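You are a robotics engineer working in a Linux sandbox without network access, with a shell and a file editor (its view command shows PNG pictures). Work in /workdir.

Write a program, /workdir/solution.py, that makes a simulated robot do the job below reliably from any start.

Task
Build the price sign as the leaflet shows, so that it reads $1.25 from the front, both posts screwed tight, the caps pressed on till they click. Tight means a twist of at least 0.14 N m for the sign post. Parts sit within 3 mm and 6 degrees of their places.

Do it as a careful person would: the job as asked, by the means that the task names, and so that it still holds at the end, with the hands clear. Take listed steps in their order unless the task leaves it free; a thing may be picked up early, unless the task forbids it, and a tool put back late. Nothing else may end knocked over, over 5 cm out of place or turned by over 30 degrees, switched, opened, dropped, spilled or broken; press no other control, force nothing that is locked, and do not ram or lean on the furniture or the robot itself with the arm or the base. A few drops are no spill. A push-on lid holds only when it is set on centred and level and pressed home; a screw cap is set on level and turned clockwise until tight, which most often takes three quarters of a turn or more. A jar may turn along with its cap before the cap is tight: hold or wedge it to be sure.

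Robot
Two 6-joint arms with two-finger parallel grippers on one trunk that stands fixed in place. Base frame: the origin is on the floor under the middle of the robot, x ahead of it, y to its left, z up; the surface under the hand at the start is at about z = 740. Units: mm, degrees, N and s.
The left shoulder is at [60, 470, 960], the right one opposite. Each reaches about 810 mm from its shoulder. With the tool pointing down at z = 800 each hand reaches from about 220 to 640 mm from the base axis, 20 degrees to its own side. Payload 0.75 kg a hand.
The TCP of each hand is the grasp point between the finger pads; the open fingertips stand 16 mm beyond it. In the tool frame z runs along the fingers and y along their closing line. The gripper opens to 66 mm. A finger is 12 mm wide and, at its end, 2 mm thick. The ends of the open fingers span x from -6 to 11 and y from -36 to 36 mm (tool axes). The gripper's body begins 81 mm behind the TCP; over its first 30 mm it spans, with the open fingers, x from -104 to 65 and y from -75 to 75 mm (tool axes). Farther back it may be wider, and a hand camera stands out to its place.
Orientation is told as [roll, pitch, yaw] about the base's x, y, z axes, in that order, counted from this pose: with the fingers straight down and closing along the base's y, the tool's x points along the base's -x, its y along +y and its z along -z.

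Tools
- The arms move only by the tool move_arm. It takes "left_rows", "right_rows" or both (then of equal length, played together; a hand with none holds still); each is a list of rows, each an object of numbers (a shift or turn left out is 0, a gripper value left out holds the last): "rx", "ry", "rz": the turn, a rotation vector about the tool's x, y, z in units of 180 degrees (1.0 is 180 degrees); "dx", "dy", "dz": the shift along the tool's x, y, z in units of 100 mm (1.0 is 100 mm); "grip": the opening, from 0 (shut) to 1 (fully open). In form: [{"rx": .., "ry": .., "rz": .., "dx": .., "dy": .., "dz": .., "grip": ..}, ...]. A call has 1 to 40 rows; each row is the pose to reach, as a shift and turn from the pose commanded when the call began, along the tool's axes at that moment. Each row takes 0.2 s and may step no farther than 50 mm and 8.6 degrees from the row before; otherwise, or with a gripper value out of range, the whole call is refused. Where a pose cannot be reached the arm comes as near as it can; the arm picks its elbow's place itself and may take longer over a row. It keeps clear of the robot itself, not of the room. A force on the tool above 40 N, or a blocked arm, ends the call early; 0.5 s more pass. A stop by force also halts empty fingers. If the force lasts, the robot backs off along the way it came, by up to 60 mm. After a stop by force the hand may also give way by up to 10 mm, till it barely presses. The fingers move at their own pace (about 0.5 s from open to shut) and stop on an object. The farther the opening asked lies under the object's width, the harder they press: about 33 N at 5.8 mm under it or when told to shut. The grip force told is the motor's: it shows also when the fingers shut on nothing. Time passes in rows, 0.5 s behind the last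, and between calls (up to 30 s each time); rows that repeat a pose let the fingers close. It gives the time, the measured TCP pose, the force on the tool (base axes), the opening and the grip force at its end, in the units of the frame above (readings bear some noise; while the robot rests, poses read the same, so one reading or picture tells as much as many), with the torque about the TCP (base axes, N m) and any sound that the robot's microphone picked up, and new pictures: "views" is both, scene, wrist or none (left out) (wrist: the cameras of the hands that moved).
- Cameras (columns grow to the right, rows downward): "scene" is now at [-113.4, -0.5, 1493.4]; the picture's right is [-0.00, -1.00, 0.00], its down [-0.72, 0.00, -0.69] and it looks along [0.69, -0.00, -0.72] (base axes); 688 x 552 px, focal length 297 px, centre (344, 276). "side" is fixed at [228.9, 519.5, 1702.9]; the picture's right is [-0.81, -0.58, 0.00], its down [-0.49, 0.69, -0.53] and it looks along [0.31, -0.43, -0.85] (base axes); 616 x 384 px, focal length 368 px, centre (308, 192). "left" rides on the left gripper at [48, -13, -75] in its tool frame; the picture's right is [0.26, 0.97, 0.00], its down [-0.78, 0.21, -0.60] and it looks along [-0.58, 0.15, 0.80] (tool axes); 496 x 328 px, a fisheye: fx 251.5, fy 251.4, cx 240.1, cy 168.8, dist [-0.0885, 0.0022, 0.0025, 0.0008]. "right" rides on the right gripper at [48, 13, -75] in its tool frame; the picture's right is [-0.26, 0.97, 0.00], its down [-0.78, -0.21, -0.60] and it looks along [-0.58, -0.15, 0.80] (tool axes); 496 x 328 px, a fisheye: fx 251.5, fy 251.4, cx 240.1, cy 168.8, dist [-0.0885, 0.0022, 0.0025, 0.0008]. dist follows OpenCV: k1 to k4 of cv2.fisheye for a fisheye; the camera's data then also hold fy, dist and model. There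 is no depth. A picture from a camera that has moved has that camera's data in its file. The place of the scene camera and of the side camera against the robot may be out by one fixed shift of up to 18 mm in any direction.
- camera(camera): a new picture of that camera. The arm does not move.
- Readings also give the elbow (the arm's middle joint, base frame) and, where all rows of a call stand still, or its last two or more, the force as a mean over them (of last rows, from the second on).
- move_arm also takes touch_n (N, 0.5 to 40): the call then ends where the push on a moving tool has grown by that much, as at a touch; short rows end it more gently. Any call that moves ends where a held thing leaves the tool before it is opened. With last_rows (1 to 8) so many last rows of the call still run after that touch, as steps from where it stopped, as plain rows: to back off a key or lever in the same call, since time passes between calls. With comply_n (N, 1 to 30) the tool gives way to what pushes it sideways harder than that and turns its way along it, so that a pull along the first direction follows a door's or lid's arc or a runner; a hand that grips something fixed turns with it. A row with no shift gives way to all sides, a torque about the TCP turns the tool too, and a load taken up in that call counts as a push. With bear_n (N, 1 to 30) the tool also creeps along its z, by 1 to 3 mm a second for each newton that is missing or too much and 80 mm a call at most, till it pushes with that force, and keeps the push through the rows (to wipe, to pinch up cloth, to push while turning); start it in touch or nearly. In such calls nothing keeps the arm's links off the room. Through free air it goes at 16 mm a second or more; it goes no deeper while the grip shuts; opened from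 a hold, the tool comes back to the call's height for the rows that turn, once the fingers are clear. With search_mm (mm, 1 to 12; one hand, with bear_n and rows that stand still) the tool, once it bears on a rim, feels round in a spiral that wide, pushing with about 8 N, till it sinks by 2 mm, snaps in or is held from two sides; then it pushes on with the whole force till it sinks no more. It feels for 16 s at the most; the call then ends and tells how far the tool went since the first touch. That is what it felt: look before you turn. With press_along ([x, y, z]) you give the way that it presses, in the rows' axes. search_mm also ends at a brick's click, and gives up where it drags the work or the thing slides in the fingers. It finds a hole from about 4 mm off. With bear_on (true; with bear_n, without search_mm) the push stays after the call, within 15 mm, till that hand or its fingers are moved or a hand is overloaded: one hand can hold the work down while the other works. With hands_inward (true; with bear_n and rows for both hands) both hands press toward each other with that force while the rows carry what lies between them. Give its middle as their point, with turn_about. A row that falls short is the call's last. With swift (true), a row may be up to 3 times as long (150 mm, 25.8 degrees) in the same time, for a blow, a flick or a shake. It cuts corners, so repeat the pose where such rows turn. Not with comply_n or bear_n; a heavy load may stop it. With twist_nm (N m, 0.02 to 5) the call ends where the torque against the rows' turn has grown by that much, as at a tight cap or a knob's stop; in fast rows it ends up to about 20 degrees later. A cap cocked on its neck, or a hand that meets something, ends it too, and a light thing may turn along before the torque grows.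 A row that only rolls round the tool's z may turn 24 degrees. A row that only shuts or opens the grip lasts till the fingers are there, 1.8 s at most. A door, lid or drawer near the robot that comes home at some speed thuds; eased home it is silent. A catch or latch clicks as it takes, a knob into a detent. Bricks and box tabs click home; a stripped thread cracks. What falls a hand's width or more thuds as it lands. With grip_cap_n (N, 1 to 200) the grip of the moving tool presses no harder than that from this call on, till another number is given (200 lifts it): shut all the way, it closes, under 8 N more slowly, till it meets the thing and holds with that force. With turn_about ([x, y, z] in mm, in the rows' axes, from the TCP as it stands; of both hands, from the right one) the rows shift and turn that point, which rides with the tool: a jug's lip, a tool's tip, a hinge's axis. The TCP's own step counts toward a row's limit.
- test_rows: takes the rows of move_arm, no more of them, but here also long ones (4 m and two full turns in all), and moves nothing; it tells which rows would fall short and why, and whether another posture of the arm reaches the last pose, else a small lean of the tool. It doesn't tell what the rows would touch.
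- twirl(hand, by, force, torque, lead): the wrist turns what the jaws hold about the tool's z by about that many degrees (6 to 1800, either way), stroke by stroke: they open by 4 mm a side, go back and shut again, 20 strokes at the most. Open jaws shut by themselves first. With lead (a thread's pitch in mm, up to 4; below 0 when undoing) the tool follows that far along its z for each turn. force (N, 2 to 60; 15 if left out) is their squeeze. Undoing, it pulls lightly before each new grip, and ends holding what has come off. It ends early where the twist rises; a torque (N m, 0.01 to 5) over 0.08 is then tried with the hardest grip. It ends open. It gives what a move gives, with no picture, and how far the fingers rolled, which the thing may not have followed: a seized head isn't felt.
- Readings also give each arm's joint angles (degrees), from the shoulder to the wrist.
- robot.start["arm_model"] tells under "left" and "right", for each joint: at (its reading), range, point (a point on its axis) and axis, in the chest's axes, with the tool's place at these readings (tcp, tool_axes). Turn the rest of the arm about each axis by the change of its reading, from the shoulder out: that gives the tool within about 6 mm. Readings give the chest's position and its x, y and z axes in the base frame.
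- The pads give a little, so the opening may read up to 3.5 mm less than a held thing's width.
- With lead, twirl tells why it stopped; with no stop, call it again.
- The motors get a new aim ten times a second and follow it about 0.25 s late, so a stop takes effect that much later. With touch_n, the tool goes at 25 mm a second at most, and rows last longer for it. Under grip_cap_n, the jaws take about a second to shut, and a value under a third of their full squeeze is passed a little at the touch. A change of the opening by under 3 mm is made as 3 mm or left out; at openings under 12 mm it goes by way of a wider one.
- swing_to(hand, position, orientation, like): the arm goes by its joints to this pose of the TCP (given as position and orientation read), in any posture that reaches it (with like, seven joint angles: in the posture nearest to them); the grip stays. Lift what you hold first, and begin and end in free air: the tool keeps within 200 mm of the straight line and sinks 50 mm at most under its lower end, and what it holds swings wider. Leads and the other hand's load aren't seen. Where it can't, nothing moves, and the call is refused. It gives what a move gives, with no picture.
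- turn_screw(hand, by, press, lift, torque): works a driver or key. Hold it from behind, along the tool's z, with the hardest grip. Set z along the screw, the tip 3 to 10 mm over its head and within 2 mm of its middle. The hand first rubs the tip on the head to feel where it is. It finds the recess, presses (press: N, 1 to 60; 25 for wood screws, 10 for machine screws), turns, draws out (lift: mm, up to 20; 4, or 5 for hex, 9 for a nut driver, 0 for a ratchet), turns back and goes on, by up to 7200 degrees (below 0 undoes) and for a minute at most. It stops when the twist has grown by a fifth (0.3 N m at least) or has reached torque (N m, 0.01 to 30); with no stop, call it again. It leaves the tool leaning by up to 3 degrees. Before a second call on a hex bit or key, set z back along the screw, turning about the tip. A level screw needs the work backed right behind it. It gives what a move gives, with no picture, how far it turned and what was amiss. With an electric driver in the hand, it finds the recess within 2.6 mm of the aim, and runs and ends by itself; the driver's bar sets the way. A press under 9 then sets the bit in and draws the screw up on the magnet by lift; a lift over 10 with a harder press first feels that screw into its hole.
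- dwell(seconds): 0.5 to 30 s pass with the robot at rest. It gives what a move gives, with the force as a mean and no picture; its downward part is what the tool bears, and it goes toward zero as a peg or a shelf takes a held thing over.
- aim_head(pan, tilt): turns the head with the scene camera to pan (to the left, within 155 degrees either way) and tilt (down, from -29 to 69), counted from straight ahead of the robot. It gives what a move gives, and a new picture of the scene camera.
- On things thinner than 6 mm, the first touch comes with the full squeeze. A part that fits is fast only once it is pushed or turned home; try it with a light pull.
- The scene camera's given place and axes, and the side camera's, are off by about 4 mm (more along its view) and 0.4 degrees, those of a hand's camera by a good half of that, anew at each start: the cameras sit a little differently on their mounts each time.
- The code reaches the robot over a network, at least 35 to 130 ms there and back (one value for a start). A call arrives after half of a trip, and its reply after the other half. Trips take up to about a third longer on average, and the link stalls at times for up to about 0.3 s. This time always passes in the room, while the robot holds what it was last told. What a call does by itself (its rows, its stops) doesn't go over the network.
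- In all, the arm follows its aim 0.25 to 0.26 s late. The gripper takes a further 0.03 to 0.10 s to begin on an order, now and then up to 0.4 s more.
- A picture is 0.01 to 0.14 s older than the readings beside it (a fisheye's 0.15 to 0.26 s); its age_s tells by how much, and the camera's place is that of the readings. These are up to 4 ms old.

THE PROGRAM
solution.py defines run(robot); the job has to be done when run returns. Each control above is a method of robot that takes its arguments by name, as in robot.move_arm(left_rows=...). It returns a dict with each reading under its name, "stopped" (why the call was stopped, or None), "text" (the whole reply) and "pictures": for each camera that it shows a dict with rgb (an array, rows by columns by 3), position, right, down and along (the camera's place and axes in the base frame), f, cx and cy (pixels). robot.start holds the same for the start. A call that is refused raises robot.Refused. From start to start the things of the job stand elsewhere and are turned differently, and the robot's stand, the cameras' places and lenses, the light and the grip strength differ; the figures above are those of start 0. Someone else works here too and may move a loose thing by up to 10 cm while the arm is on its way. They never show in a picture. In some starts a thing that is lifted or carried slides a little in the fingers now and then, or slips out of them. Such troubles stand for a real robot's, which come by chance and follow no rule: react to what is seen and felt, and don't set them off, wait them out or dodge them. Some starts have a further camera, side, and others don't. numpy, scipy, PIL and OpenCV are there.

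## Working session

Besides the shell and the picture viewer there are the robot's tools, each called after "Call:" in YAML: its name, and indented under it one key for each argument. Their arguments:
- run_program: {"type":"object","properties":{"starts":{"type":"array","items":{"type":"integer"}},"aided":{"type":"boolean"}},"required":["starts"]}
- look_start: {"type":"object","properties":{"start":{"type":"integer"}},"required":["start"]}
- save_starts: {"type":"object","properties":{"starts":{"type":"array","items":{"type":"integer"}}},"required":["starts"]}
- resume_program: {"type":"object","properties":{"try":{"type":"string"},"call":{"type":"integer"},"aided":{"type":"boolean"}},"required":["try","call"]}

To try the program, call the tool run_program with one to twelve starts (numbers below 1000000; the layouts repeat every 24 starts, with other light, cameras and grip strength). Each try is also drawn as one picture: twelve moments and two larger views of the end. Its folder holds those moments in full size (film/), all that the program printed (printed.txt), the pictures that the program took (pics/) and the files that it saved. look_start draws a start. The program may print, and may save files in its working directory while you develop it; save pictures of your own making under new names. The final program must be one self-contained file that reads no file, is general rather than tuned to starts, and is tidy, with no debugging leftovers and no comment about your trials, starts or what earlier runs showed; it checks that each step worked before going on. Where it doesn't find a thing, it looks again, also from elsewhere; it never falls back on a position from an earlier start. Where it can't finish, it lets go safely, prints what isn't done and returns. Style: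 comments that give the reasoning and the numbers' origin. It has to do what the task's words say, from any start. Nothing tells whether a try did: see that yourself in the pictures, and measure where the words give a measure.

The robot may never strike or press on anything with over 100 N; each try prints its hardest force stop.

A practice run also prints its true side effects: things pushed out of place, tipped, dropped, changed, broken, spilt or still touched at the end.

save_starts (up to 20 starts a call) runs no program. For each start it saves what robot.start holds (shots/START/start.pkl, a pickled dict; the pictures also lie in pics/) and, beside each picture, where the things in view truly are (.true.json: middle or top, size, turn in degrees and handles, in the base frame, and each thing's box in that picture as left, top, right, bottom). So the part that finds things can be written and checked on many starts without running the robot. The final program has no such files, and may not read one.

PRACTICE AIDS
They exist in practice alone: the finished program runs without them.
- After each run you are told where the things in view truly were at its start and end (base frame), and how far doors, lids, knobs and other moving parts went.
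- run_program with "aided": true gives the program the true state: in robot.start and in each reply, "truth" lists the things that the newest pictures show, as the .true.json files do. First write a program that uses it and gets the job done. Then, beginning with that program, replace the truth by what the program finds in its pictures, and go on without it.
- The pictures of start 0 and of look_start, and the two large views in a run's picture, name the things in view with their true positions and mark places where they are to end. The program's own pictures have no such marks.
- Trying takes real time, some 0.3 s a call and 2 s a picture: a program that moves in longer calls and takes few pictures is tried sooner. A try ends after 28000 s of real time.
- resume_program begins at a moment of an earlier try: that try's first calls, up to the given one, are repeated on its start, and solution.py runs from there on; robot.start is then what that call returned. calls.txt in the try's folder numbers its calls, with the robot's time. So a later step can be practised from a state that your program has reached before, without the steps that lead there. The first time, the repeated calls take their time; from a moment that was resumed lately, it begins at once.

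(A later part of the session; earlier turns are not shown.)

```bash
cd /workdir; cat src/j_handling.py
```

```text
# ---------------------------------------------------------------------------
# Handling: choosing a grip that serves at both ends of a move, taking, and setting down.
# ---------------------------------------------------------------------------

COMPASS = range(0, 360, 30)


class Grip:
    """The tool's pose in a part's frame: point lies between the pads, depth mm from the TCP toward the tips."""

    def __init__(self, point, yaw, pitch, depth, width, gape, cost, lean=0.0):
        self.point, self.yaw, self.pitch, self.width, self.cost = np.array(point, float), yaw, pitch, width, cost
        self.opening = width + gape
        self.place = pose(point, tool_axes(yaw, pitch)) @ pose((-PAD_MIDDLE, 0, -depth))
        # Leaning is for the approach alone; the shutting fingers set the part square again.
        self.approach = pose(point, tool_axes(yaw, pitch) @ rot_x(lean)) @ pose((-PAD_MIDDLE, 0, -depth))


def rail_grips():
    """Near its ends the hand may also lean about the rail, which reaches some 40 mm farther."""
    return [Grip((x, 0, 11 + abs(lean) / 4.5), yaw, pitch, depth, 21, 20 - abs(lean) / 3,
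                 abs(x) / 30 + abs(pitch) / 25 + (pitch < 0) + depth / 3 + abs(lean) / 4, lean)
            for x in (0, -20, 20, -50, 50, -80, 80) for yaw in (0, 180)
            for pitch in (0, 15, 30, 45, 58, -15, -30, -45) for depth in (9, 12)
            for lean in ((0, -7, 7, -13, 13) if abs(x) == 80 and depth == 9 else (0,))]


def tile_grips(width):
    """By the edges from the front: only a tool that points forward reaches the rack's back row."""
    return [Grip((0, 0, 66), 90, pitch, 10.5, width, 11, abs(pitch - 44) / 6) for pitch in range(26, 57, 6)]


def card_grips(height, xs, pitches):
    """By the faces. The stand is at the end of the arm's reach, but a leaning hand pries at the card in its slot."""
    return [Grip((x, 0, height), yaw, pitch, 8, 4, 18, abs(x) / 30 + abs(pitch) / 30 + abs(lean), lean)
            for x in xs for yaw in (0, 180) for pitch in pitches for lean in (0, -2, 2, -3.5, 3.5, -5, 5, -7, 7)]


GRIPS = {
    # Upright, the post's axis is the wrist's, so that a roll of the wrist screws it in.
    "post": [Grip((2, 0, 93) @ rot_z(-yaw) * (-1, -1, 1), yaw, 0, 0, 12.6, 26, 0) for yaw in COMPASS]
    + [Grip((0, 0, 78), yaw, pitch, 4, 12.6, 26, 1 + abs(pitch) / 30 + (pitch < 0))
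       for yaw in COMPASS for pitch in (25, 45, 60, 75, -45, -60, -75)]
    # A fallen one is taken near its centre of weight, 43 mm from its foot, with the fingertips short of the table.
    + [Grip((0, 0, z), 90 - 90 * way, way * pitch, depth, 12.6, 18, depth / 2 + (pitch > 90))
       for z, depth in ((60, 10.5), (85, 12.5)) for way in (1, -1) for pitch in (50, 58, 66, 74, 82, 95, 110, 125, 140)],
    "cap": [Grip((0, 0, 7), yaw, pitch, depth, 20, 20, pitch / 15 + depth / 3)
            for yaw in COMPASS for pitch in (0, 15, 30, 45) for depth in (12, 14)],
    "tile rail": rail_grips(),
    "grooved rail": rail_grips(),
    "tile": tile_grips(36),
    "point tile": tile_grips(20),
    "header card": card_grips(71, (0, -25, 25), range(-45, 46, 15)),
    "foot card": card_grips(43, (0,), (0,)),
}


class Errand:
    """Where a part is to go: poses that are equally good, the height of the straight way down to them,
    the hands that may bring it, and the grips that suit."""

    def __init__(self, places, rise, hands=HANDS, suits=lambda grip: True, play=8.0):
        self.places, self.rise, self.hands, self.suits, self.play = places, rise, hands, suits, play


def spun(kind, place):
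    """The poses in which a part looks the same."""
    turns = COMPASS if kind in ROUND else (0, 180) if kind.endswith("rail") else (0,)
    return [place @ pose(R=rot_z(angle)) for angle in turns]


def stands(part):
    """Whether it can stand on the table by itself, as tiles and cards cannot."""
    return not part.kind.endswith(("tile", "card"))


def stand_off(shape, grip):
    """How far back along its fingers the tool must be to have them 20 mm clear of the part."""
    points = carry(inverse(grip.place), shape.skin)
    return FINGERTIP + 20 - min(points[np.abs(points[:, 0]) < 25, 2].min(), 0)


def state_of(place):
    return np.array([*place[:2, 3], yaw_of(place)])


def footprint(body):
    """Points of a thing's outline on the table."""
    return carry(body.pose, body.shape.skin)[:, :2]


class Handling(Finding):
    def ease(self, arm, tools, obstacles, opening, part):
        """How comfortable these tool poses are (larger is better), or None if one is not possible.
        A part that cannot be set down in a better place may use up the margins, at a price."""
        least_reserve, least_room = (0, 1.0) if stands(part) else (-5, -1.5)
        postures = []
        for T in tools:
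            postures.append(arm.aim(T, 1))
            if reserve(postures[-1]) < least_reserve or np.abs(postures[-1] - postures[0]).max() > 70:
                return None
        room, spare = 16.0, min(20, *map(reserve, postures))
        for q, T in zip(postures, tools):
            solids = arm.solids(q, opening, T)
            if above_table(solids[:2]) < 1.2 or above_table(solids[2:]) < 10:
                return None
            # The fingers' place is known best, so they may come closest.
            room = min(room, clearance(solids[2:], obstacles, room + 4) - 4, clearance(solids[:2], obstacles, room))
            if room < least_room:
                return None
        return room / 5 + spare / 6 + 3 * min(room - 1, 0) + min(spare, 0) - 3 * (room < 1 or spare < 0)

    def ease_of_taking(self, arm, part, place, grip):
        tool = place @ grip.approach
        tools = [tool, tool @ pose((0, 0, -stand_off(part.shape, grip))), shifted(tool, 25 * UP)]
        return self.ease(arm, tools, self.obstacles(arm, [part], other_arm=False), grip.opening, part)

    def easiest_place(self, arm, part, grip, errand):
        obstacles, best = self.obstacles(arm, [part], other_arm=False), (None, None)
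        for place in errand.places:
            tool = place @ grip.place
            tools = [tool, shifted(tool, errand.rise * UP), tool @ pose((0, 0, -stand_off(part.shape, grip) + 15))]
            ease = self.ease(arm, tools, obstacles, grip.width + errand.play, part)
            if ease is not None:
                # Of equally easy poses the one that leaves the wrist near the middle of its range.
                ease -= abs(arm.aim(tool, 1)[5]) / 200 if part.kind in ROUND else 0
                best = max(best, (ease, place), key=lambda pair: -99 if pair[0] is None else pair[0])
        return best

    def takings(self, part, place, errand, most):
        """The best few (score, arm, grip) with which the part can be taken from a place."""
        found = []
        for grip in sorted(filter(errand.suits, GRIPS[part.kind]), key=lambda grip: grip.cost):
            if len(found) >= most and grip.cost > 6.6 - sorted(score for score, _, _ in found)[-most]:
                break  # no ease can make up for this cost
            for hand in errand.hands:
                ease = self.ease_of_taking(self.arms[hand], part, place, grip)
                if ease is not None:
                    roll = self.arms[hand].aim(place @ grip.approach, 1)[5]
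                    found.append((ease - grip.cost - abs(roll) / 150, self.arms[hand], grip))
        return sorted(found, key=lambda item: -item[0])

    def choose(self, part, errand, takings, tries=4):
        """The (arm, grip, place) that is best over both ends, or None."""
        found = []
        for score, arm, grip in takings:
            ease, place = self.easiest_place(arm, part, grip, errand)
            if ease is not None:
                found.append((score + ease, arm, grip, place))
                if len(found) >= tries:
                    break
        return max(found, key=lambda item: item[0])[1:] if found else None

    def spots(self, part, rest, keep_clear):
        """Free places on the table for a part that rests so; those first from which it is easily brought to the base."""
        toward = np.array((380, 400) if part.kind in ROUND else (300, -20))
        others = [footprint(body) for body in self.bodies if body is not part and body.parent is None]
        taken = cKDTree(np.vstack(others + [keep_clear]))
        # A post is laid across the left arm's reach, where the hand can lean far along it.
        yaws = range(-90, 90, 15) if part.kind not in ROUND else (0,) if upright(rest) else (75, 255)
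        grid = itertools.product(range(240, 580, 20), range(-360, 620, 20), yaws)
        outline, berth = carry(rest, part.shape.skin[::3]), 55 if part.kind in ROUND else 28
        for x, y, yaw in sorted(grid, key=lambda spot: length(spot[:2] - toward)):
            points = carry(standing(x, y, yaw), outline)[:, :2]
            if points[:, 0].min() > 215 and points[:, 1].min() > -400 and taken.query(points)[0].min() > berth:
                yield standing(x, y, yaw) @ rest

    def parking(self, part, takings, spots, then):
        """The (arm, grip, place) for the first of the spots that suits the errand that follows, else for any."""
        fallback = None
        for spot in itertools.islice(spots, 150):
            step = self.choose(part, Errand(spun(part.kind, spot), 30, play=20), takings, 2)
            if step and (then is None or self.choose(part, then, self.takings(part, spot, then, 2), 1)):
                return step
            fallback = fallback or step
        return fallback

    def relocate(self, part, keep_clear, then=None):
        """Stands a part on a free spot. A fallen post that cannot be stood up from where it lies is laid elsewhere."""
        takings = self.ways_to_take(part, Errand([], 0), 12)[:30]
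        step = self.parking(part, takings, self.spots(part, pose(), keep_clear), then)
        if step is None and not upright(part.pose):
            step = self.parking(part, takings, self.spots(part, FALLEN, keep_clear), None)
        if step is None:
            raise Stuck("the %s cannot be moved from where it is" % part.kind)
        arm, grip, place = step
        self.take(arm, part, grip)
        self.set_down(arm, grip, place)

    def ways_to_take(self, part, errand, most):
        if part.missing:
            raise Stuck("the %s is not found" % part.kind)
        if isinstance(part.parent, Arm):
            arm = part.parent
            return [(0.0, arm, arm.hold)] if arm.hand in errand.hands and errand.suits(arm.hold) else []
        return self.takings(part, part.pose, errand, most)

    def plan(self, part, errand):
        return self.choose(part, errand, self.ways_to_take(part, errand, 4))

    def fetch(self, part, errand, keep_clear):
        """Takes a part in a grip that suits the errand, if need be after setting it down within reach."""
        for _ in range(4):
            step = self.plan(part, errand)
            if step:
                self.take(step[0], part, step[1])
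                return step
            if not stands(part):
                break
            self.relocate(part, keep_clear, errand)
        raise Stuck("no grip on the %s suits" % part.kind)

    def steer(self, arm, goal, shift, angle, tries=2):
        """Small moves until the tool is within so many mm and degrees of a pose. Tells whether it was so at once."""
        for done in range(tries):
            miss = gap(arm.pose, goal)
            if length(miss[:3]) < shift and length(miss[3:]) < angle:
                return done == 0
            self.slide(arm, goal, 40)
        return False

    def confirm(self, part, *arms):
        if self.look(*arms).get(part, 0.0) < SEEN:
            # The next look is to search more widely.
            self.belief.loosen(part, self.slack(part))
            part.checked = False
            raise Stuck("the %s is not where it was" % part.kind)

    def approach(self, arm, goal, distances, opening=None):
        """Travels to the first of these distances from which goal(distance) can be reached, and gives it."""
        for distance in distances:
            if reserve(arm.aim(goal(distance))) > -3:
                break
        self.travel(arm, goal(distance), opening, distance)
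        return distance

    def close_in(self, arm, part, grip):
        """Brings the open fingers round a part, looking twice on the way."""
        away = stand_off(part.shape, grip)

        def goal(back=0.0):
            return part.pose @ grip.approach @ pose((0, 0, -back))

        self.approach(arm, goal, (away + 15, away, away - 10), FULL_OPENING)
        self.confirm(part, arm)
        self.slide(arm, goal(away - 12), 70, grip.opening)
        self.confirm(part, arm)
        self.steer(arm, goal(away - 12), 2.0, 2.0)
        if self.slide(arm, goal(), 50):
            raise Stuck("the fingers ran into something at the %s" % part.kind)
        self.steer(arm, goal(), 1.2, 1.2)

    def clasp(self, arm, grip, what):
        self.grip(arm, 0)
        if not grip.width - 3.5 < arm.opening < grip.width + 2:
            shut = arm.opening
            self.grip(arm, grip.opening)
            raise Stuck("the fingers shut to %.1f mm on the %s" % (shut, what))

    def take(self, arm, part, grip):
        if arm.held is not part:
            self.close_in(arm, part, grip)
            self.clasp(arm, grip, part.kind)
            self.belief.attach(part, arm)
            arm.held, arm.hold = part, grip
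            self.square_up(arm, grip)
            self.lift(arm)
        self.check_hold(arm)

    def lift(self, arm):
        """Lifts the held part straight up, till it is clear of what it stood in or hung on."""
        part, obstacles = arm.held, self.obstacles(arm, other_arm=False)
        clear = (h for h in range(25, 140, 10) if clearance([(part.shape, shifted(part.pose, h * UP))], obstacles, 4) >= 4)
        height = next(clear, 25)
        for share in (1.0, 0.75, 0.55):
            path = self.line(arm, shifted(arm.pose, share * height * UP))
            if path:
                return self.follow(arm, path, 50, free=False)

    def square_up(self, arm, grip):
        """The pads have centred the part and turned its faces to theirs."""
        part = arm.held
        seat = part.place @ grip.place
        ideal = pose((seat[0, 3], 0, seat[2, 3]), rot_y(turn_of(seat[:3, :3])[1])) @ inverse(grip.place)
        self.belief.put(part, arm, ideal, np.zeros(6))
        self.belief.loosen(part, spread_about(grip.place, sigmas((1.2, 0.4, 1.2), (0.7, 2.0, 0.7)) * flushness(part)))

    def holds(self, arm):
        """Fingers that are not shut still have the part, if only by an end or a corner."""
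        return arm.held is not None and arm.opening > 0.8

    def check_hold(self, arm, *eyes, jolted=True):
        if not self.holds(arm):
            raise Stuck("the %s has slipped out" % arm.held.kind)
        if upright(arm.held.pose):  # a level post in the fingers shows too little of its outline
            self.belief.loosen(arm.held, self.slack(arm.held) / (9 if jolted else 60))
            self.confirm(arm.held, arm, *eyes)

    def tool_for(self, arm, place):
        """The tool's pose that brings the held part to a place."""
        return place @ inverse(arm.held.place)

    def let_go(self, arm, opening):
        part, arm.held = arm.held, None
        self.grip(arm, opening)
        self.belief.attach(part, None, sigmas(1.0, 1.0))

    def back_off(self, arm, by):
        """Draws the hand back along its fingers, or more steeply if that would bring it near a standing post."""
        posts = [(POST_BERTH[False], post.pose) for post in self.all("post")
                 if post.parent is None and length((post.pose - arm.pose)[:2, 3]) > 25]
        needed = clearance(arm.solids(), posts, 6) - 1
        for share, steepness in itertools.product((1.0, 0.7, 0.4), (0, 1, 9)):
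            path = self.line(arm, shifted(arm.pose, by * share * unit(steepness * UP - arm.pose[:3, 2])))
            if path and all(clearance(arm.solids(q), posts, 6) >= needed for q in path):
                return self.follow(arm, path, 80)

    def set_down(self, arm, grip, place):
        part = arm.held
        self.travel(arm, self.tool_for(arm, shifted(place, 25 * UP)))
        self.check_hold(arm)
        self.slide(arm, self.tool_for(arm, shifted(place, 5 * UP)), 50)
        self.slide(arm, self.tool_for(arm, shifted(place, -1.5 * UP)), 25, free=False)
        self.let_go(arm, grip.opening)
        self.lay(part, resting(part.pose), 3.5, 1.5)
        self.back_off(arm, stand_off(part.shape, grip))
        self.confirm(part, arm)
```

```bash
cd /workdir; cat src/l_fitting.py src/n_job.py
```

```text
# ---------------------------------------------------------------------------
# Fitting a held part into its seat, watched by both hands' cameras.
# ---------------------------------------------------------------------------

class Seat:
    """A part's place on the thing that carries it. It begins to enter so many mm above that place,
    with the points of its underside that lie at these x."""

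    def __init__(self, parent, point, entry, ends=(0.0,)):
        self.parent, self.place, self.entry, self.ends = parent, pose(point), entry, ends

    def pose(self, height=0.0):
        return self.parent.pose @ self.place @ pose(UP * height)

    def miss(self, part):
        return gap(self.pose(), part.pose)

    def heights(self, part):
        return carry(inverse(self.pose()) @ part.pose, [(x, 0, 0) for x in self.ends])[:, 2]

    def spin_like(self, place):
        self.place = self.place @ pose(R=rot_z(30 * round(yaw_of(inverse(self.pose()) @ place) / 30)))


# Where a watching hand has the thing that it watches, in its tool's frame: ahead of the open fingers.
WATCHED_AT = ((25, 0, 80), (15, 0, 115), (0, 0, 160), (0, 0, 210), (-25, 0, 75))
# The aims (x, y, yaw) of one try after the other. The holes have 0.7 mm of play, and the pictures may be as far out.
DITHER = ((0, 0, 0), (0, 0, 0), (0.6, 0, 0), (-0.6, 0, 0), (0, 0.6, 0), (0, -0.6, 0), (0, 0, 0.3), (0, 0, -0.3),
          (1.2, 0, 0), (-1.2, 0, 0))

HOVER = 7.0  # mm over a rim from which a part is lined up; a move may miss by half of that
NUDGES = 3


class Fitting(Siting):
    def watch(self, worker, tools, point):
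        """Stations the free hand where its camera sees a point across the working hand's line of sight."""
        arm = self.other(worker)
        postures = [q for q in (worker.aim(T, 1) for T in tools) if q is not None]
        busy = [solid for q in postures for solid in worker.solids(q, FULL_OPENING)]
        sight = unit((point - (tools[0] @ worker.camera.place)[:3, 3]) * (1, 1, 0))
        screens = busy + [(body.shape, body.pose) for body in self.bodies if body is not worker.held]
        stations = [arm.q] + [arm.aim(pose(point, tool_axes(yaw, pitch)) @ pose(np.negative(at)), 1)
                              for yaw in range(0, 360, 15) for pitch in (20, 35, 50, 62) for at in WATCHED_AT]

        def worth(q):
            camera = arm.pose_at(q) @ arm.camera.place
            ray = point - camera[:3, 3]
            if unit(ray) @ camera[:3, 2] < 0.8:
                return 0.0
            # It should look down a little, to see the rims of holes; staying put saves a move.
            return ((0.15 + abs(np.cross(sight, unit(ray * (1, 1, 0)))[2])) * ramp(-unit(ray)[2], -0.2, 0.4) / length(ray)
                    * (1.1 if q is arm.q else 1))

        obstacles, blocked = self.obstacles(arm, other_arm=False), 0
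        for q in sorted((q for q in stations if reserve(q) > 3), key=worth, reverse=True):
            eye = (arm.pose_at(q) @ arm.camera.place)[:3, 3]
            near = point + 16 * unit(eye - point)
            if (self.room(arm, q, obstacles, 25) < 25 or clearance(arm.solids(q), busy, 30) < 30
                    or any(shape.hides(carry(inverse(T), eye), carry(inverse(T), [near]), 2)[0] for shape, T in screens)):
                continue
            if q is arm.q:
                return
            # If the working arm bars the way to one station after another, it is passed more closely.
            path = blocked < 8 and self.route(arm, q, blocked < 3)
            if path:
                if self.follow(arm, path, 200 if blocked < 3 else 100, FULL_OPENING):
                    raise Stuck("the %s arm was stopped on its way" % arm.hand)
                return
            blocked += 1
        self.make_room(worker, postures)

    def bring(self, arm, seat, watched=(0, 0, 0), lean=pose()):
        """Carries the held part to just above its seat; watched is the point of it that the other hand looks at."""
        def goal(height):
            return self.tool_for(arm, seat.pose(seat.entry) @ lean @ pose(UP * height))

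        def room(height):
            q = arm.aim(goal(height))
            return -99.0 if reserve(q) < -5 else self.room(arm, q, obstacles, 16) - height / 50

        # A long move may end 10 mm off, so it ends where the part has most room: for a tile, over its neighbour.
        obstacles = self.obstacles(arm, other_arm=False)
        height = max((14, 22, 40, 60, 78), key=room)
        self.travel(arm, goal(height), onward=height)
        self.watch(arm, [goal(10), goal(-min(seat.entry, 15) * (lean[2, 2] > 0.99))], carry(seat.pose(seat.entry), watched))
        self.check_seat(arm, seat)
        if height > 22:  # it has to pass close by its neighbours
            self.steer(arm, goal(height - 4), 2.0, 1.5)
        self.slide(arm, goal(HOVER), 50)
        if length(gap(arm.pose, goal(HOVER))[:3]) > 12:
            raise Stuck("the %s ran into something" % arm.held.kind)

    def check_seat(self, arm, seat, jolted=True):
        self.check_hold(arm, self.other(arm), jolted=jolted)
        if seat.parent.missing:
            raise Stuck("the %s is not where it was" % seat.parent.kind)

    def enter(self, arm, seat, rim, depth, lean=pose(), deeper=0.0):
        """Lowers the held part past the rim that is so high above its place, to so many mm below that.
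        The arm is so soft that a miss presses with a few newtons only. From above, a part that stands before the
        mouth looks much like one that is a little way in; with deeper, it has to prove it by going on that far."""
        part = arm.held
        for aside in DITHER:
            def mouth():
                return seat.pose(rim) @ standing(*aside, z=0)

            def goal(height, shift=(0, 0, 0)):
                return self.tool_for(arm, mouth() @ standing(*shift, z=height) @ lean)

            for looks in range(3):
                self.check_seat(arm, seat, jolted=looks == 0)
                if self.steer(arm, goal(HOVER), 3.0, 1.0, 1):
                    break
            self.slide(arm, goal(HOVER / 2), 30)
            self.slide(arm, goal(-depth), 20, free=False)
            for nudges in range(NUDGES + 1):
                self.check_seat(arm, seat)
                if depth < deeper and seat.heights(part).max() < rim - depth / 2:
                    depth = deeper
                    self.slide(arm, goal(-depth), 25, free=False)
                    self.check_seat(arm, seat)
                miss = gap(mouth(), part.pose @ inverse(lean))
                if seat.heights(part).max() < rim - depth / 2 and length(miss[:2]) < 3.5:
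                    return
                if nudges == NUDGES or length(miss[:3]) > 5:
                    break
                if part.kind.endswith("tile") and miss[2] < -0.6:
                    miss[1] = 0  # its low corner is in: a push against the slot's wall would only jam it
                # Moves scatter by about a millimetre. But slid over the rim, on past the mouth, the part drops in
                # as it passes; a newton aside overcomes the rubbing of a newton or two downward.
                way = -unit(miss[:2])
                beyond = (*(way - miss[:2] / 2), -1.5 * miss[5])
                path = [arm.aim(goal(height, beyond)) for height in (miss[2] - 2, -depth)]
                if any(q is None for q in path):
                    break
                self.follow(arm, path, 12, push=mouth()[:3, :2] @ way - UP, free=False)
            self.slide(arm, goal(HOVER), 40, free=False)
        raise Stuck("the %s does not go in" % part.kind)

    def leave(self, arm, seat, opening, back):
        part = arm.held
        self.relax(arm)
        self.let_go(arm, opening)
        self.rest_in(part, seat)
        self.back_off(arm, back)

    def rest_in(self, part, seat):
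        """The part has been let go in its seat, where it may have stuck on the way down."""
        self.belief.put(part, seat.parent, seat.place, sigmas((0.6, 0.6, 3.0), (1.5, 1.5, 0 if part.kind in ROUND else 1.0)))
        self.belief.loosen(self.base, on_table(self.base, 0.3, 0.15))

    def is_home(self, part, seat):
        """Looks whether a part is all the way down in its seat, whose walls then keep it within the 3 mm and
        6 degrees that are allowed."""
        self.confirm(part, *self.arms.values())
        miss, heights = seat.miss(part), seat.heights(part)
        return length(miss[:2]) < 5 and -5 < heights.min() and heights.max() < 2.0 and length(miss[3:5]) < 8

    def press(self, arm, force):
        """Pushes straight down where the hand is, harder and harder. Tells whether something clicked."""
        clicks = self.clicks
        for newtons in np.arange(6, force + 1, 5):
            stopped = self.follow(arm, [arm.q], 50, push=-newtons * UP, free=False) or self.play(arm, [arm.command] * 2)
            if stopped or self.clicks > clicks:
                break
        self.relax(arm)
        return self.clicks > clicks

    def press_on(self, part, x, force):
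        """Presses on a part's top with the fingertips; on a dome they stand apart, so as not to slide off."""
        top, gape = part.shape.high[2], 8 * (part.kind == "cap")
        pokes = [Grip((x, 0, top), yaw, pitch, FINGERTIP, 0, gape, pitch / 15) for yaw in COMPASS for pitch in (0, 15, 30)]
        options = [(self.ease_of_taking(arm, part, part.pose, poke), arm, poke)
                   for arm in self.arms.values() for poke in pokes]
        options = [(ease - poke.cost, arm, poke) for ease, arm, poke in options if ease is not None]
        if not options:
            raise Stuck("no hand can press on the %s" % part.kind)
        _, arm, poke = max(options, key=lambda option: option[0])

        def goal(back):
            return part.pose @ poke.place @ pose((0, 0, -back))

        self.approach(arm, goal, (35, 20), 30)
        self.confirm(part, arm)
        self.slide(arm, goal(5), 50, gape)
        self.steer(arm, goal(3), 1.0, 1.0, 3)
        self.slide(arm, goal(-1), 25, free=False)
        clicked = self.press(arm, force)
        self.belief.loosen(part, np.diag(sigmas((0.3, 0.3, 3.0), (1.0, 1.0, 0.0)) ** 2))
        self.back_off(arm, 35)
        self.grip(arm, FULL_OPENING)
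        self.watch(arm, [arm.pose], carry(part.pose, (x, 0, top / 2)))
        return clicked

    def settle(self, part, seat):
        """Makes sure that a part has gone all the way down, pressing on its higher end if it has not."""
        forces = [6, 12]
        while not self.is_home(part, seat):
            if not forces:
                raise Stuck("the %s does not sit in its place" % part.kind)
            self.press_on(part, 0.7 * seat.ends[seat.heights(part).argmax()], forces.pop(0))
        self.fix_in(part, seat)

    def fix_in(self, part, seat):
        tilts = (0.3, 0.1, 0.2) if part.kind.endswith("rail") else (1.5, 0.5, 0.5)  # flat things can lean in their slots
        self.belief.pin(part, seat.place, sigmas((0.4, 0.4, 0.2), tilts))


# ---------------------------------------------------------------------------
# The job: the steps in the leaflet's order, each tried again after a mishap.
# ---------------------------------------------------------------------------

KIT = ("rack", "stand", "base", "tile rail", "grooved rail", "cap", "cap", "post", "post")
TRIES = 6


class Job(Building):
    @property
    def mishaps(self):
        """Besides a failed step or a refused call, a fit to a poor picture may break down in its arithmetic."""
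        return Stuck, self.robot.Refused, ValueError, cv2.error

    def steps(self):
        yield "finding the parts", self.survey
        yield "bringing the base within reach", lambda: self.place_base(self.base)
        for side, x in (("right", STUD_X), ("left", -STUD_X)):
            yield "screwing on the %s post" % side, functools.partial(self.mount_post, x)
        for side, x in (("right", STUD_X), ("left", -STUD_X)):
            yield "tightening the %s post" % side, functools.partial(self.tighten, x)
        yield "the tile rail", functools.partial(self.hang_rail, "tile rail")
        yield "bringing the grooved rail within reach", functools.partial(self.gather_rail, "grooved rail")
        for sign, x in zip(PRICE, SLOT_X):
            yield "the tile '%s'" % sign, functools.partial(self.slot_tile, sign, x)
        yield "the grooved rail", functools.partial(self.hang_rail, "grooved rail")
        for side, x in (("right", STUD_X), ("left", -STUD_X)):
            yield "the %s cap" % side, functools.partial(self.press_cap, x)
        yield "the header card", self.slot_header
        yield "setting the header upright", self.right_header
        yield "the foot card", self.slot_foot_card
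        yield "a last look at the header", self.right_header

    def survey(self):
        if self.base is None:
            for arm in self.arms.values():
                self.swing(arm, REST[arm.hand])
                self.calibrate_camera(arm)
            self.call("aim_head", pan=0, tilt=48)
            for kind in KIT:
                self.expect(kind)
            self.base = self.all("base")[0]
        self.find(24)
        lost = sorted({body.kind for body in self.bodies if body.lost})
        if lost:
            raise Stuck("not found: " + ", ".join(lost))
        self.tiles, self.surveyed = self.read_tiles(self.all("rack")[0]), True

    def get_clear(self):
        """After a mishap: notes what has slipped out, and takes both hands away from what they were at."""
        for arm in self.arms.values():
            if arm.held is not None and not self.holds(arm):
                part, arm.held = arm.held, None
                self.belief.attach(part, None)
                part.lost = True
            if arm.held is not None:
                self.lift(arm)
            elif self.room(arm, arm.q, self.obstacles(arm, other_arm=False), 15) < 15:
                self.back_off(arm, 60)

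    def attempt(self, name, step):
        """Does a step, after a mishap again from a new look at everything. Tells whether it is done."""
        for tries in range(TRIES):
            try:
                if tries:
                    self.get_clear()
                    self.look(*self.arms.values())
                if self.base is not None:
                    self.views = self.views if tries else []
                    self.find(14 if tries else 5)
                step()
                return True
            except self.mishaps as trouble:
                print("%s: %s" % (name, trouble))
        return False

    def finish(self):
        """Sets what is still held down on a free spot of the table and takes the hands clear."""
        for arm, _ in itertools.product(self.arms.values(), range(3)):
            try:
                self.get_clear()
                if arm.held is not None:
                    self.relocate(arm.held, footprint(self.base))
                self.withdraw(arm)
            except self.mishaps as trouble:
                print("clearing the %s hand: %s" % (arm.hand, trouble))

    def work(self):
        steps = list(self.steps())
        try:
            while steps and self.attempt(*steps[0]):
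                steps.pop(0)
        finally:
            self.finish()
            print("Not done: " + ", ".join(name for name, _ in steps) if steps else "The sign is built and reads " + PRICE)


def run(robot):
    Job(robot).work()
```

```bash
cd /workdir; cat src/m_build.py; cat src/e_parts.py
```

```text
# ---------------------------------------------------------------------------
# The leaflet's steps. Each can be called again after a mishap and goes on from what has been done.
# ---------------------------------------------------------------------------

POST_SEAT, POST_LOOSE = 16.2, 5.1  # the foot's height when screwed down, and how much higher it stands before
TILE_SLOT_DEPTH, CARD_SLOT_DEPTH = 14.0, 11.0
ROLL_FROM, ROLL_TO = 160.0, -164.0  # the left wrist's range for a clockwise stroke
THREAD = 1440.0  # degrees from the first turn to the seat
TIGHT = 0.23  # N m; with the joints' friction a loose post reads up to 0.21, a tight one 0.27 and more
CAGE = 8.0  # an opening that leaves a card 2 mm on either side


class Building(Fitting):
    def __init__(self, robot):
        super().__init__(robot)
        self.base, self.tiles = None, {}
        self.chosen, self.turned, self.snapped = {}, collections.Counter(), {}

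    def pick(self, kind, x):
        """Which of two equal parts goes to the stud at x: until one has been taken, the nearer that stands ready."""
        if (kind, x) not in self.chosen or self.chosen[kind, x].parent is None:
            self.chosen[kind, x] = min((body for body in self.all(kind) if body.parent is None), key=lambda body: (
                body.lost, not upright(body.pose), length(gap(self.base.pose, body.pose)[:2])))
        return self.chosen[kind, x]

    def fetch_for(self, part, seat, errand):
        arm, grip, place = self.fetch(part, errand, footprint(self.base))
        seat.spin_like(place)
        return arm, grip

    def roll(self, arm, to, **options):
        """Rolls the wrist alone to a joint angle."""
        by = ROLL_SIGN[arm.hand] * (to - arm.q[5])
        count = int(abs(by) / 22) + 1
        return self.play(arm, [arm.command @ pose(R=rot_z(by * (i + 1) / count)) for i in range(count)], **options)

    def wind_back(self, arm, seat, hold):
        """Spins a post's seat, so that a tool at hold on the post has a whole stroke ahead of it."""
        q = arm.aim(seat.pose(POST_LOOSE) @ hold)
        if q is None:
            raise Stuck("the stud is out of reach")
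        seat.place = seat.place @ pose(R=rot_z(-ROLL_SIGN[arm.hand] * (ROLL_FROM - q[5])))

    def post_seat(self, x):
        return Seat(self.base, (x, STUD_Y, POST_SEAT), STUD_TOP - POST_SEAT)

    def mount_post(self, x):
        post, seat, arm, grip = self.pick("post", x), self.post_seat(x), self.left, GRIPS["post"][0]
        if post.parent is self.base:
            self.wind_back(arm, seat, grip.place)
            post.place = pose(post.place[:3, 3], seat.place[:3, :3])
            self.close_in(arm, post, grip)
        else:
            if arm.held is None and not self.riders(self.base):
                self.place_base(self.base)  # every look tells more about the arm's reach
            errand = Errand(spun("post", seat.pose(POST_LOOSE)), 35, ("left",), lambda grip: grip.pitch == 0)
            arm, grip = self.fetch_for(post, seat, errand)
            self.wind_back(arm, seat, inverse(post.place))
            self.bring(arm, seat)
            self.enter(arm, seat, seat.entry, 5)
            self.slide(arm, self.tool_for(arm, seat.pose(POST_LOOSE - 1)), 25, free=False)
            self.turned[post] = 0
        self.screw_down(arm, post, seat, grip)

    def screw_down(self, arm, post, seat, grip):
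        """Strokes of the wrist, until the twist rises where the thread should end, and at once again in a new grip."""
        stops = 0
        for _ in range(16):
            if arm.held is None:
                self.clasp(arm, grip, "post")
                arm.held, arm.hold = post, grip
                self.belief.attach(post, arm)
            # A post that is off the wrist's axis would be levered; it is taken anew instead.
            if length(post.place[:2, 2]) < np.radians(2.0) and length(carry(post.place, UP * 50)[:2]) < 2.5:
                start, stopped = arm.q[5], self.roll(arm, ROLL_TO, twist_nm=0.1)
                firm = arm.opening > grip.width - 6  # it may have rolled out of the pads
                stroke = (start - arm.q[5]) * (1 if firm else 0.5)
                self.turned[post] += stroke
                stops = (stops if stroke < 90 else 0) + 1 if firm and "torque" in (stopped or "") else 0
            self.relax(arm)
            height = np.clip(seat.miss(post)[2], 0, POST_LOOSE)
            self.let_go(arm, grip.opening)
            self.belief.put(post, self.base, seat.place @ pose(UP * height), sigmas((0.25, 0.25, 1.0), (0.3, 0.3, 0)))
            self.belief.loosen(self.base, on_table(self.base, 0.4, 0.2))
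            if stops >= (2 if self.turned[post] > THREAD - 300 else 4) or self.turned[post] > 2 * THREAD:
                break
            self.roll(arm, ROLL_FROM)
            self.confirm(post, arm, self.other(arm))
            self.steer(arm, post.pose @ grip.place, 1.0, 1.0)
        self.back_off(arm, 80)  # if it is not down, the tightening will tell

    def tighten(self, x):
        """The pads slip on the post's middle at about the twist that is asked; on its foot they bear twice that."""
        post, tried = self.pick("post", x), []
        for _ in range(3):
            arm, grip = self.foot_grip(post, tried)
            tried.append(grip.yaw)
            self.close_in(arm, post, grip)
            hold = inverse(post.pose) @ arm.pose

            def sweep(*angles):
                return [arm.aim(post.pose @ pose(R=rot_z(-angle)) @ hold) for angle in angles]

            self.clasp(arm, grip, "post's foot")
            self.follow(arm, sweep(*range(4, 29, 4)), 50, free=False)
            tight = self.reply[arm.hand + "_torque"][2] > TIGHT and arm.opening > grip.width - 5
            self.relax(arm)
            self.grip(arm, grip.opening)
            self.belief.loosen(self.base, on_table(self.base, 3.0, 1.5))
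            self.back_off(arm, 65)
            self.confirm(post, arm)
            if tight and post.place[2, 3] < POST_SEAT + 2:
                self.belief.pin(post, self.post_seat(x).place, sigmas(0.2, (0.1, 0.1, 0)))
                return
        self.mount_post(x)
        raise Stuck("the post does not get tight")

    def foot_grip(self, post, tried):
        """The joints' friction, which shows in the twist, differs with the posture; so each try takes a new one."""
        options = []
        for arm, yaw, pitch in itertools.product(self.arms.values(), range(0, 360, 15), (45, 52, 59)):
            grip = Grip((0, 0, 24), yaw, pitch, 3, 26, 22, 0)
            tools = [post.pose @ pose(R=rot_z(-angle)) @ grip.place for angle in (0, 15, 30)]
            ease = self.ease(arm, tools, self.obstacles(arm, [post], other_arm=False), grip.opening, post)
            if ease is not None and self.ease_of_taking(arm, post, post.pose, grip) is not None:
                used = sum(abs(wrap(yaw - old)) < 25 for old in tried)
                options.append((ease - abs(arm.aim(tools[1], 1)[3]) / 40 - 2 * used, arm, grip))
        if not options:
            raise Stuck("no hand reaches the post's foot")
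        return max(options, key=lambda option: option[0])[1:]

    def rail_task(self, kind):
        rest = POST_FOOT if kind == "tile rail" else POST_SHOULDER
        seat = Seat(self.base, (0, STUD_Y, POST_SEAT + rest), POST_TOP - rest, (-STUD_X, STUD_X))
        return seat, Errand(spun(kind, seat.pose()), seat.entry + 22, suits=lambda grip: abs(grip.point[0]) <= 20)

    def gather_rail(self, kind):
        """Brings a far rail within reach while there is still room to move it."""
        rail, errand = self.all(kind)[0], self.rail_task(kind)[1]
        for _ in range(2):
            if isinstance(rail.parent, Arm) or self.plan(rail, errand) is None:
                self.relocate(rail, footprint(self.base), errand)

    def placed(self, part, seat):
        """Whether a part that an earlier try has left in its seat is home; if not, it is taken out again."""
        if part.parent is not seat.parent:
            return False
        seat.spin_like(part.pose)
        self.peer(seat.pose()[:3, 3], [])
        home = self.is_home(part, seat)
        if home:
            self.fix_in(part, seat)
        return home

    def hang_rail(self, kind):
        rail, (seat, errand) = self.all(kind)[0], self.rail_task(kind)
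        if self.placed(rail, seat):
            return
        arm, grip = self.fetch_for(rail, seat, errand)
        # The holding hand's camera sees the end that lies ahead of it; the other hand watches the end behind.
        self.bring(arm, seat, (STUD_X * np.sign(grip.place[0, 0]), 0, 0))
        self.enter(arm, seat, seat.entry, 5)
        if kind == "tile rail":
            shoulder = POST_SHOULDER - POST_FOOT
            self.slide(arm, self.tool_for(arm, seat.pose(shoulder + HOVER)), 40, free=False)
            self.enter(arm, seat, shoulder, 5)
        self.slide(arm, self.tool_for(arm, seat.pose(-1.5)), 40, free=False)
        self.leave(arm, seat, grip.opening, 45)
        self.settle(rail, seat)

    def slot_in(self, kind, x, depth, ends=(0.0,)):
        """A seat in a rail that faces the front, whichever way round the rail hangs."""
        rail = self.all(kind)[0]
        seat = Seat(rail, (x, 0, RAIL_HEIGHT[kind] - depth), depth, ends)
        seat.place = pose(R=rot_z(180 * round(yaw_of(rail.place) / 180))) @ seat.place
        return seat

    def slot_tile(self, sign, x):
        tile, seat = self.tiles[sign], self.slot_in("tile rail", x, TILE_SLOT_DEPTH)
        if self.placed(tile, seat):
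            return
        # The slot is only 1 mm longer than the tile, so a corner goes in first, a little short of the slot's end.
        # The lean also keeps a finger off the tile on the left; in the last slot, more would put the other on the post.
        lean = pose((-0.3, -0.3, 0), rot_y(2 if x == SLOT_X[-1] else 4))
        arm, grip = self.fetch_for(tile, seat, Errand([seat.pose(seat.entry - 3) @ lean], 26, ("right",), play=0))
        self.bring(arm, seat, lean=lean)
        self.enter(arm, seat, seat.entry, 7, lean)
        self.leave(arm, seat, grip.width + 4, 35)
        self.settle(tile, seat)

    def press_cap(self, x):
        cap, rest = self.pick("cap", x), POST_SHOULDER + RAIL_HEIGHT["grooved rail"]
        seat = Seat(self.pick("post", x), (0, 0, rest), POST_TOP - rest)
        if cap.parent is not seat.parent:
            arm, grip = self.fetch_for(cap, seat, Errand(spun("cap", seat.pose(1)), 32))
            self.bring(arm, seat)
            self.enter(arm, seat, seat.entry, 4)
            clicks = self.clicks
            self.slide(arm, self.tool_for(arm, seat.pose(1.5)), 25, free=False)
            self.press(arm, 36)
            self.snapped[cap] = self.clicks > clicks
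            self.leave(arm, seat, grip.opening, 40)
        # The cap may have slid up between the pads; on its top the fingers can press as hard as the arm may.
        for _ in range(2):
            self.snapped[cap] = self.snapped[cap] or self.press_on(cap, 0, 51)
        # One that is down after these pushes has clicked unheard.
        seat.spin_like(cap.pose)
        if not self.is_home(cap, seat) and not self.snapped[cap]:
            raise Stuck("the cap does not click on")

    def header_seat(self):
        return self.slot_in("grooved rail", 0, CARD_SLOT_DEPTH, (-50, 50))

    def slot_header(self):
        card, seat = self.all("header card")[0], self.header_seat()
        if self.placed(card, seat):
            return
        arm, grip = self.fetch_for(card, seat, Errand([seat.pose(3)], 25))
        self.bring(arm, seat, (50 * np.sign(grip.place[0, 0]), 0, 0))
        self.enter(arm, seat, seat.entry, 6, deeper=seat.entry)
        self.relax(arm)
        hold = inverse(card.place)
        self.let_go(arm, CAGE)
        self.steady(arm, card, seat, hold)
        self.settle(card, seat)

    def steady(self, arm, card, seat, hold):
        """The header can lean by 6 degrees in its slots, but within 3 it rights itself. The fingers keep it
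        within that till it is at rest."""
        self.rest_in(card, seat)
        self.steer(arm, seat.pose() @ hold, 1.0, 1.0)
        self.grip(arm, CAGE)
        self.call("dwell", seconds=1.0)
        self.grip(arm, 24)
        self.back_off(arm, 40)

    def right_header(self):
        """Leaning by 4 degrees, its middle would be 3 mm out of place. Each look measures the lean afresh."""
        card, seat, tried = self.all("header card")[0], self.header_seat(), []
        for tries in range(4):
            self.fix_in(card, seat)
            self.belief.loosen(card, spread_about(pose(UP * CARD_SLOT_DEPTH / 2), sigmas(0.1, (3.0, 0.1, 0.1))))
            if self.peer(carry(card.pose, (0, 0, 40)), tried).get(card, 0.0) < SEEN:
                self.confirm(card, *self.arms.values())
            if abs(seat.miss(card)[3]) < 2.8:
                return self.fix_in(card, seat)
            takings = self.takings(card, card.pose, Errand([], 0), 3)
            if not takings or tries == 3:
                raise Stuck("the header card leans")
            _, arm, grip = takings[0]
            self.close_in(arm, card, grip)
            self.steady(arm, card, seat, grip.place)

    def slot_foot_card(self):
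        """Upright over this slot the gripper's bar would meet the header. So the card goes in leaning forward,
        as far as the slot's mouth lets it; then the front finger tips it up, and it drops."""
        card, lean, depth = self.all("foot card")[0], pose(R=rot_x(18.5)), 3.5
        seat = Seat(self.base, (0, FOOT_SLOT_Y, BASE_TOP - CARD_SLOT_DEPTH), CARD_SLOT_DEPTH)
        if self.placed(card, seat):
            return
        arm, _ = self.fetch_for(card, seat, Errand([seat.pose(seat.entry - depth) @ lean], 25))
        self.bring(arm, seat, lean=lean)
        self.enter(arm, seat, seat.entry, depth, lean)
        # Opened to 13 mm and leaning by 26 degrees, the front tip pushes 1 mm past upright and the rear finger is clear.
        tips = carry(inverse(card.place), (PAD_MIDDLE, 0, FINGERTIP))[2]
        tipped = self.tool_for(arm, seat.pose(seat.entry - 2.5) @ pose((0, 4.8, tips), rot_x(26)) @ pose(-tips * UP))
        arm.held = None
        self.rest_in(card, seat)
        self.slide(arm, tipped, 20, 13, free=False)
        self.back_off(arm, 40)
        self.grip(arm, FULL_OPENING)
        self.settle(card, seat)


# ---------------------------------------------------------------------------
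# The kit, measured from close pictures. A part's origin is the middle of its underside;
# x runs to the right of someone who reads the sign, y to its back, z up.
# ---------------------------------------------------------------------------

BASE_TOP = 15.0
STUD_X, STUD_Y, STUD_TOP = 112.0, 7.5, 30.0
FOOT_SLOT_Y = -32.5
POST_FOOT, POST_SHOULDER, POST_TOP = 40.0, 114.0, 146.0
RAIL_HEIGHT = {"tile rail": 20.0, "grooved rail": 22.0}
TILE_HEIGHT, TILE_THICK = 72.0, 6.0
SLOT_X = (-74.0, -33.0, 0.0, 33.0, 74.0)
PRICE = "$1.25"
ROUND = ("post", "cap")
# What stands in the two holders: the tiles in their rack, of which one slot is narrow, and the cards in their stand.
CONTENTS = {"rack": [("point tile" if x == 78 else "tile", (x, 0, 4)) for x in (-78, -26, 26, 78)]
            + [("tile", (x, 65, 36)) for x in (-52, 0, 52)],
            "stand": [("header card", (0, 22, 4.5)), ("foot card", (0, -22, 4.5))]}


def base_shape():
    """Only the edges of its top: the glossy sides mirror the table and merge with their shadow."""
    corners = np.array([(1, 1, 1), (-1, 1, 1), (-1, -1, 1), (1, -1, 1)]) * (131.7, 47.2, BASE_TOP - 0.4)  # less the rounding
    shape = Shape().solid(np.vstack([corners, corners * (1, 1, 0)]))
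    for a, b in zip(corners, np.roll(corners, -1, 0)):
        out = 0.01 * unit(np.cross(b - a, UP))
        shape.line(a, b, out + UP, out - UP, BLUE)
    shape.slot(0, FOOT_SLOT_Y, BASE_TOP, 42.5, 6.3, BLUE)
    for x in (-STUD_X, STUD_X):
        shape.drum(x, STUD_Y, 3.6, BASE_TOP, STUD_TOP - 1, CHROME)
    return shape


def rail_shape(height, bore, slots):
    shape = Shape().box((-98, -10.95, 0), (98, 10.95, height - 0.3), DARK)
    for side in (-1, 1):
        shape.drum(side * STUD_X, 0, 12, 0, height, DARK).rim(side * STUD_X, 0, height, bore, 1, DARK, True)
        shape.block((side * 90, side * 108), (-8, 8), (0, height + 0.3))
    for x, long, wide in slots:
        shape.slot(x, 0, height, long, wide, DARK)
    return shape


def post_shape(stuff, thickness=1.0, aside=0.0):
    shape = Shape()
    for radius, low, high in (13, 0, POST_FOOT), (6.5, POST_FOOT, POST_SHOULDER), (3.95, POST_SHOULDER, POST_TOP):
        shape.drum(aside * radius, 0, thickness * radius, low, high, stuff)
    return shape


def tile_shape(wide):
    return Shape().box((-wide / 2, -TILE_THICK / 2, 0), (wide / 2, TILE_THICK / 2, TILE_HEIGHT), YELLOW)


def cap_shape():
    dome = [(2.6 + 7.3 * np.cos(a), 14.7 + 7.3 * np.sin(a)) for a in np.radians(np.arange(0, 90, 1.5))]
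    shape = Shape()
    shape.lathe(0, 0, [(9.9, z) for z in range(1, 15)] + dome, RED)
    shape.rim(0, 0, 0, 9.85, -1, RED, step=1.0)
    return shape.pillar(0, 0, 9.9, 0, 14.7).pillar(0, 0, 7, 14.7, 20.4).pillar(0, 0, 2.6, 20.4, 22)


def card_shape(top, tabs, tab_wide, tab_high, stuff):
    """top is the outline from the lower right corner round to the lower left one."""
    outline = list(top)
    shape = Shape().solid([(x, y, z) for x, z in top for y in (-2, 2)])
    for x in tabs:
        left, right = x - tab_wide / 2, x + tab_wide / 2
        outline += [(left, tab_high), (left, 0), (right, 0), (right, tab_high)]
        shape.block((left, right), (-2, 2), (0, tab_high))
    return shape.plate(outline, 4, stuff)


def mirrored(half):
    return list(half) + [(-x, z) for x, z in half[::-1] if x]


SHAPES = {
    "base": base_shape(),
    "post": post_shape(CHROME),
    # Only the upper part shows, which mirrors the grey ceiling; the rest mirrors the table.
    "fallen post": post_shape(SILVER, 0.8, -0.28),
    "tile rail": rail_shape(RAIL_HEIGHT["tile rail"], 7.2, [(x, 37 if x else 21, 8.2) for x in SLOT_X]),
    "grooved rail": rail_shape(RAIL_HEIGHT["grooved rail"], 4.65, [(x, 31, 6.0) for x in (-49, 49)]),
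    "tile": tile_shape(36),
    "point tile": tile_shape(20),
    "cap": cap_shape(),
    "header card": card_shape(mirrored([(95, 11)] + [(x, 81 - 14 * (x / 95) ** 2) for x in (95, 76, 57, 38, 19, 0)]),
                              (-50, 50), 31.5, 11, RED),
    "foot card": card_shape(mirrored([(42.2, 11), (45, 13.8), (45, 42.2), (42.2, 45)]), (0,), 41, 11, WHITE),
    "rack": Shape().box((-110, -17.7, 0), (110, 17.7, 17.2), SLATE).box((-110, 47.3, 0), (110, 82.7, 49), SLATE),
    "stand": Shape().box((-85.4, -37, 0), (85.4, 37, 14.7), SLATE),
}
```

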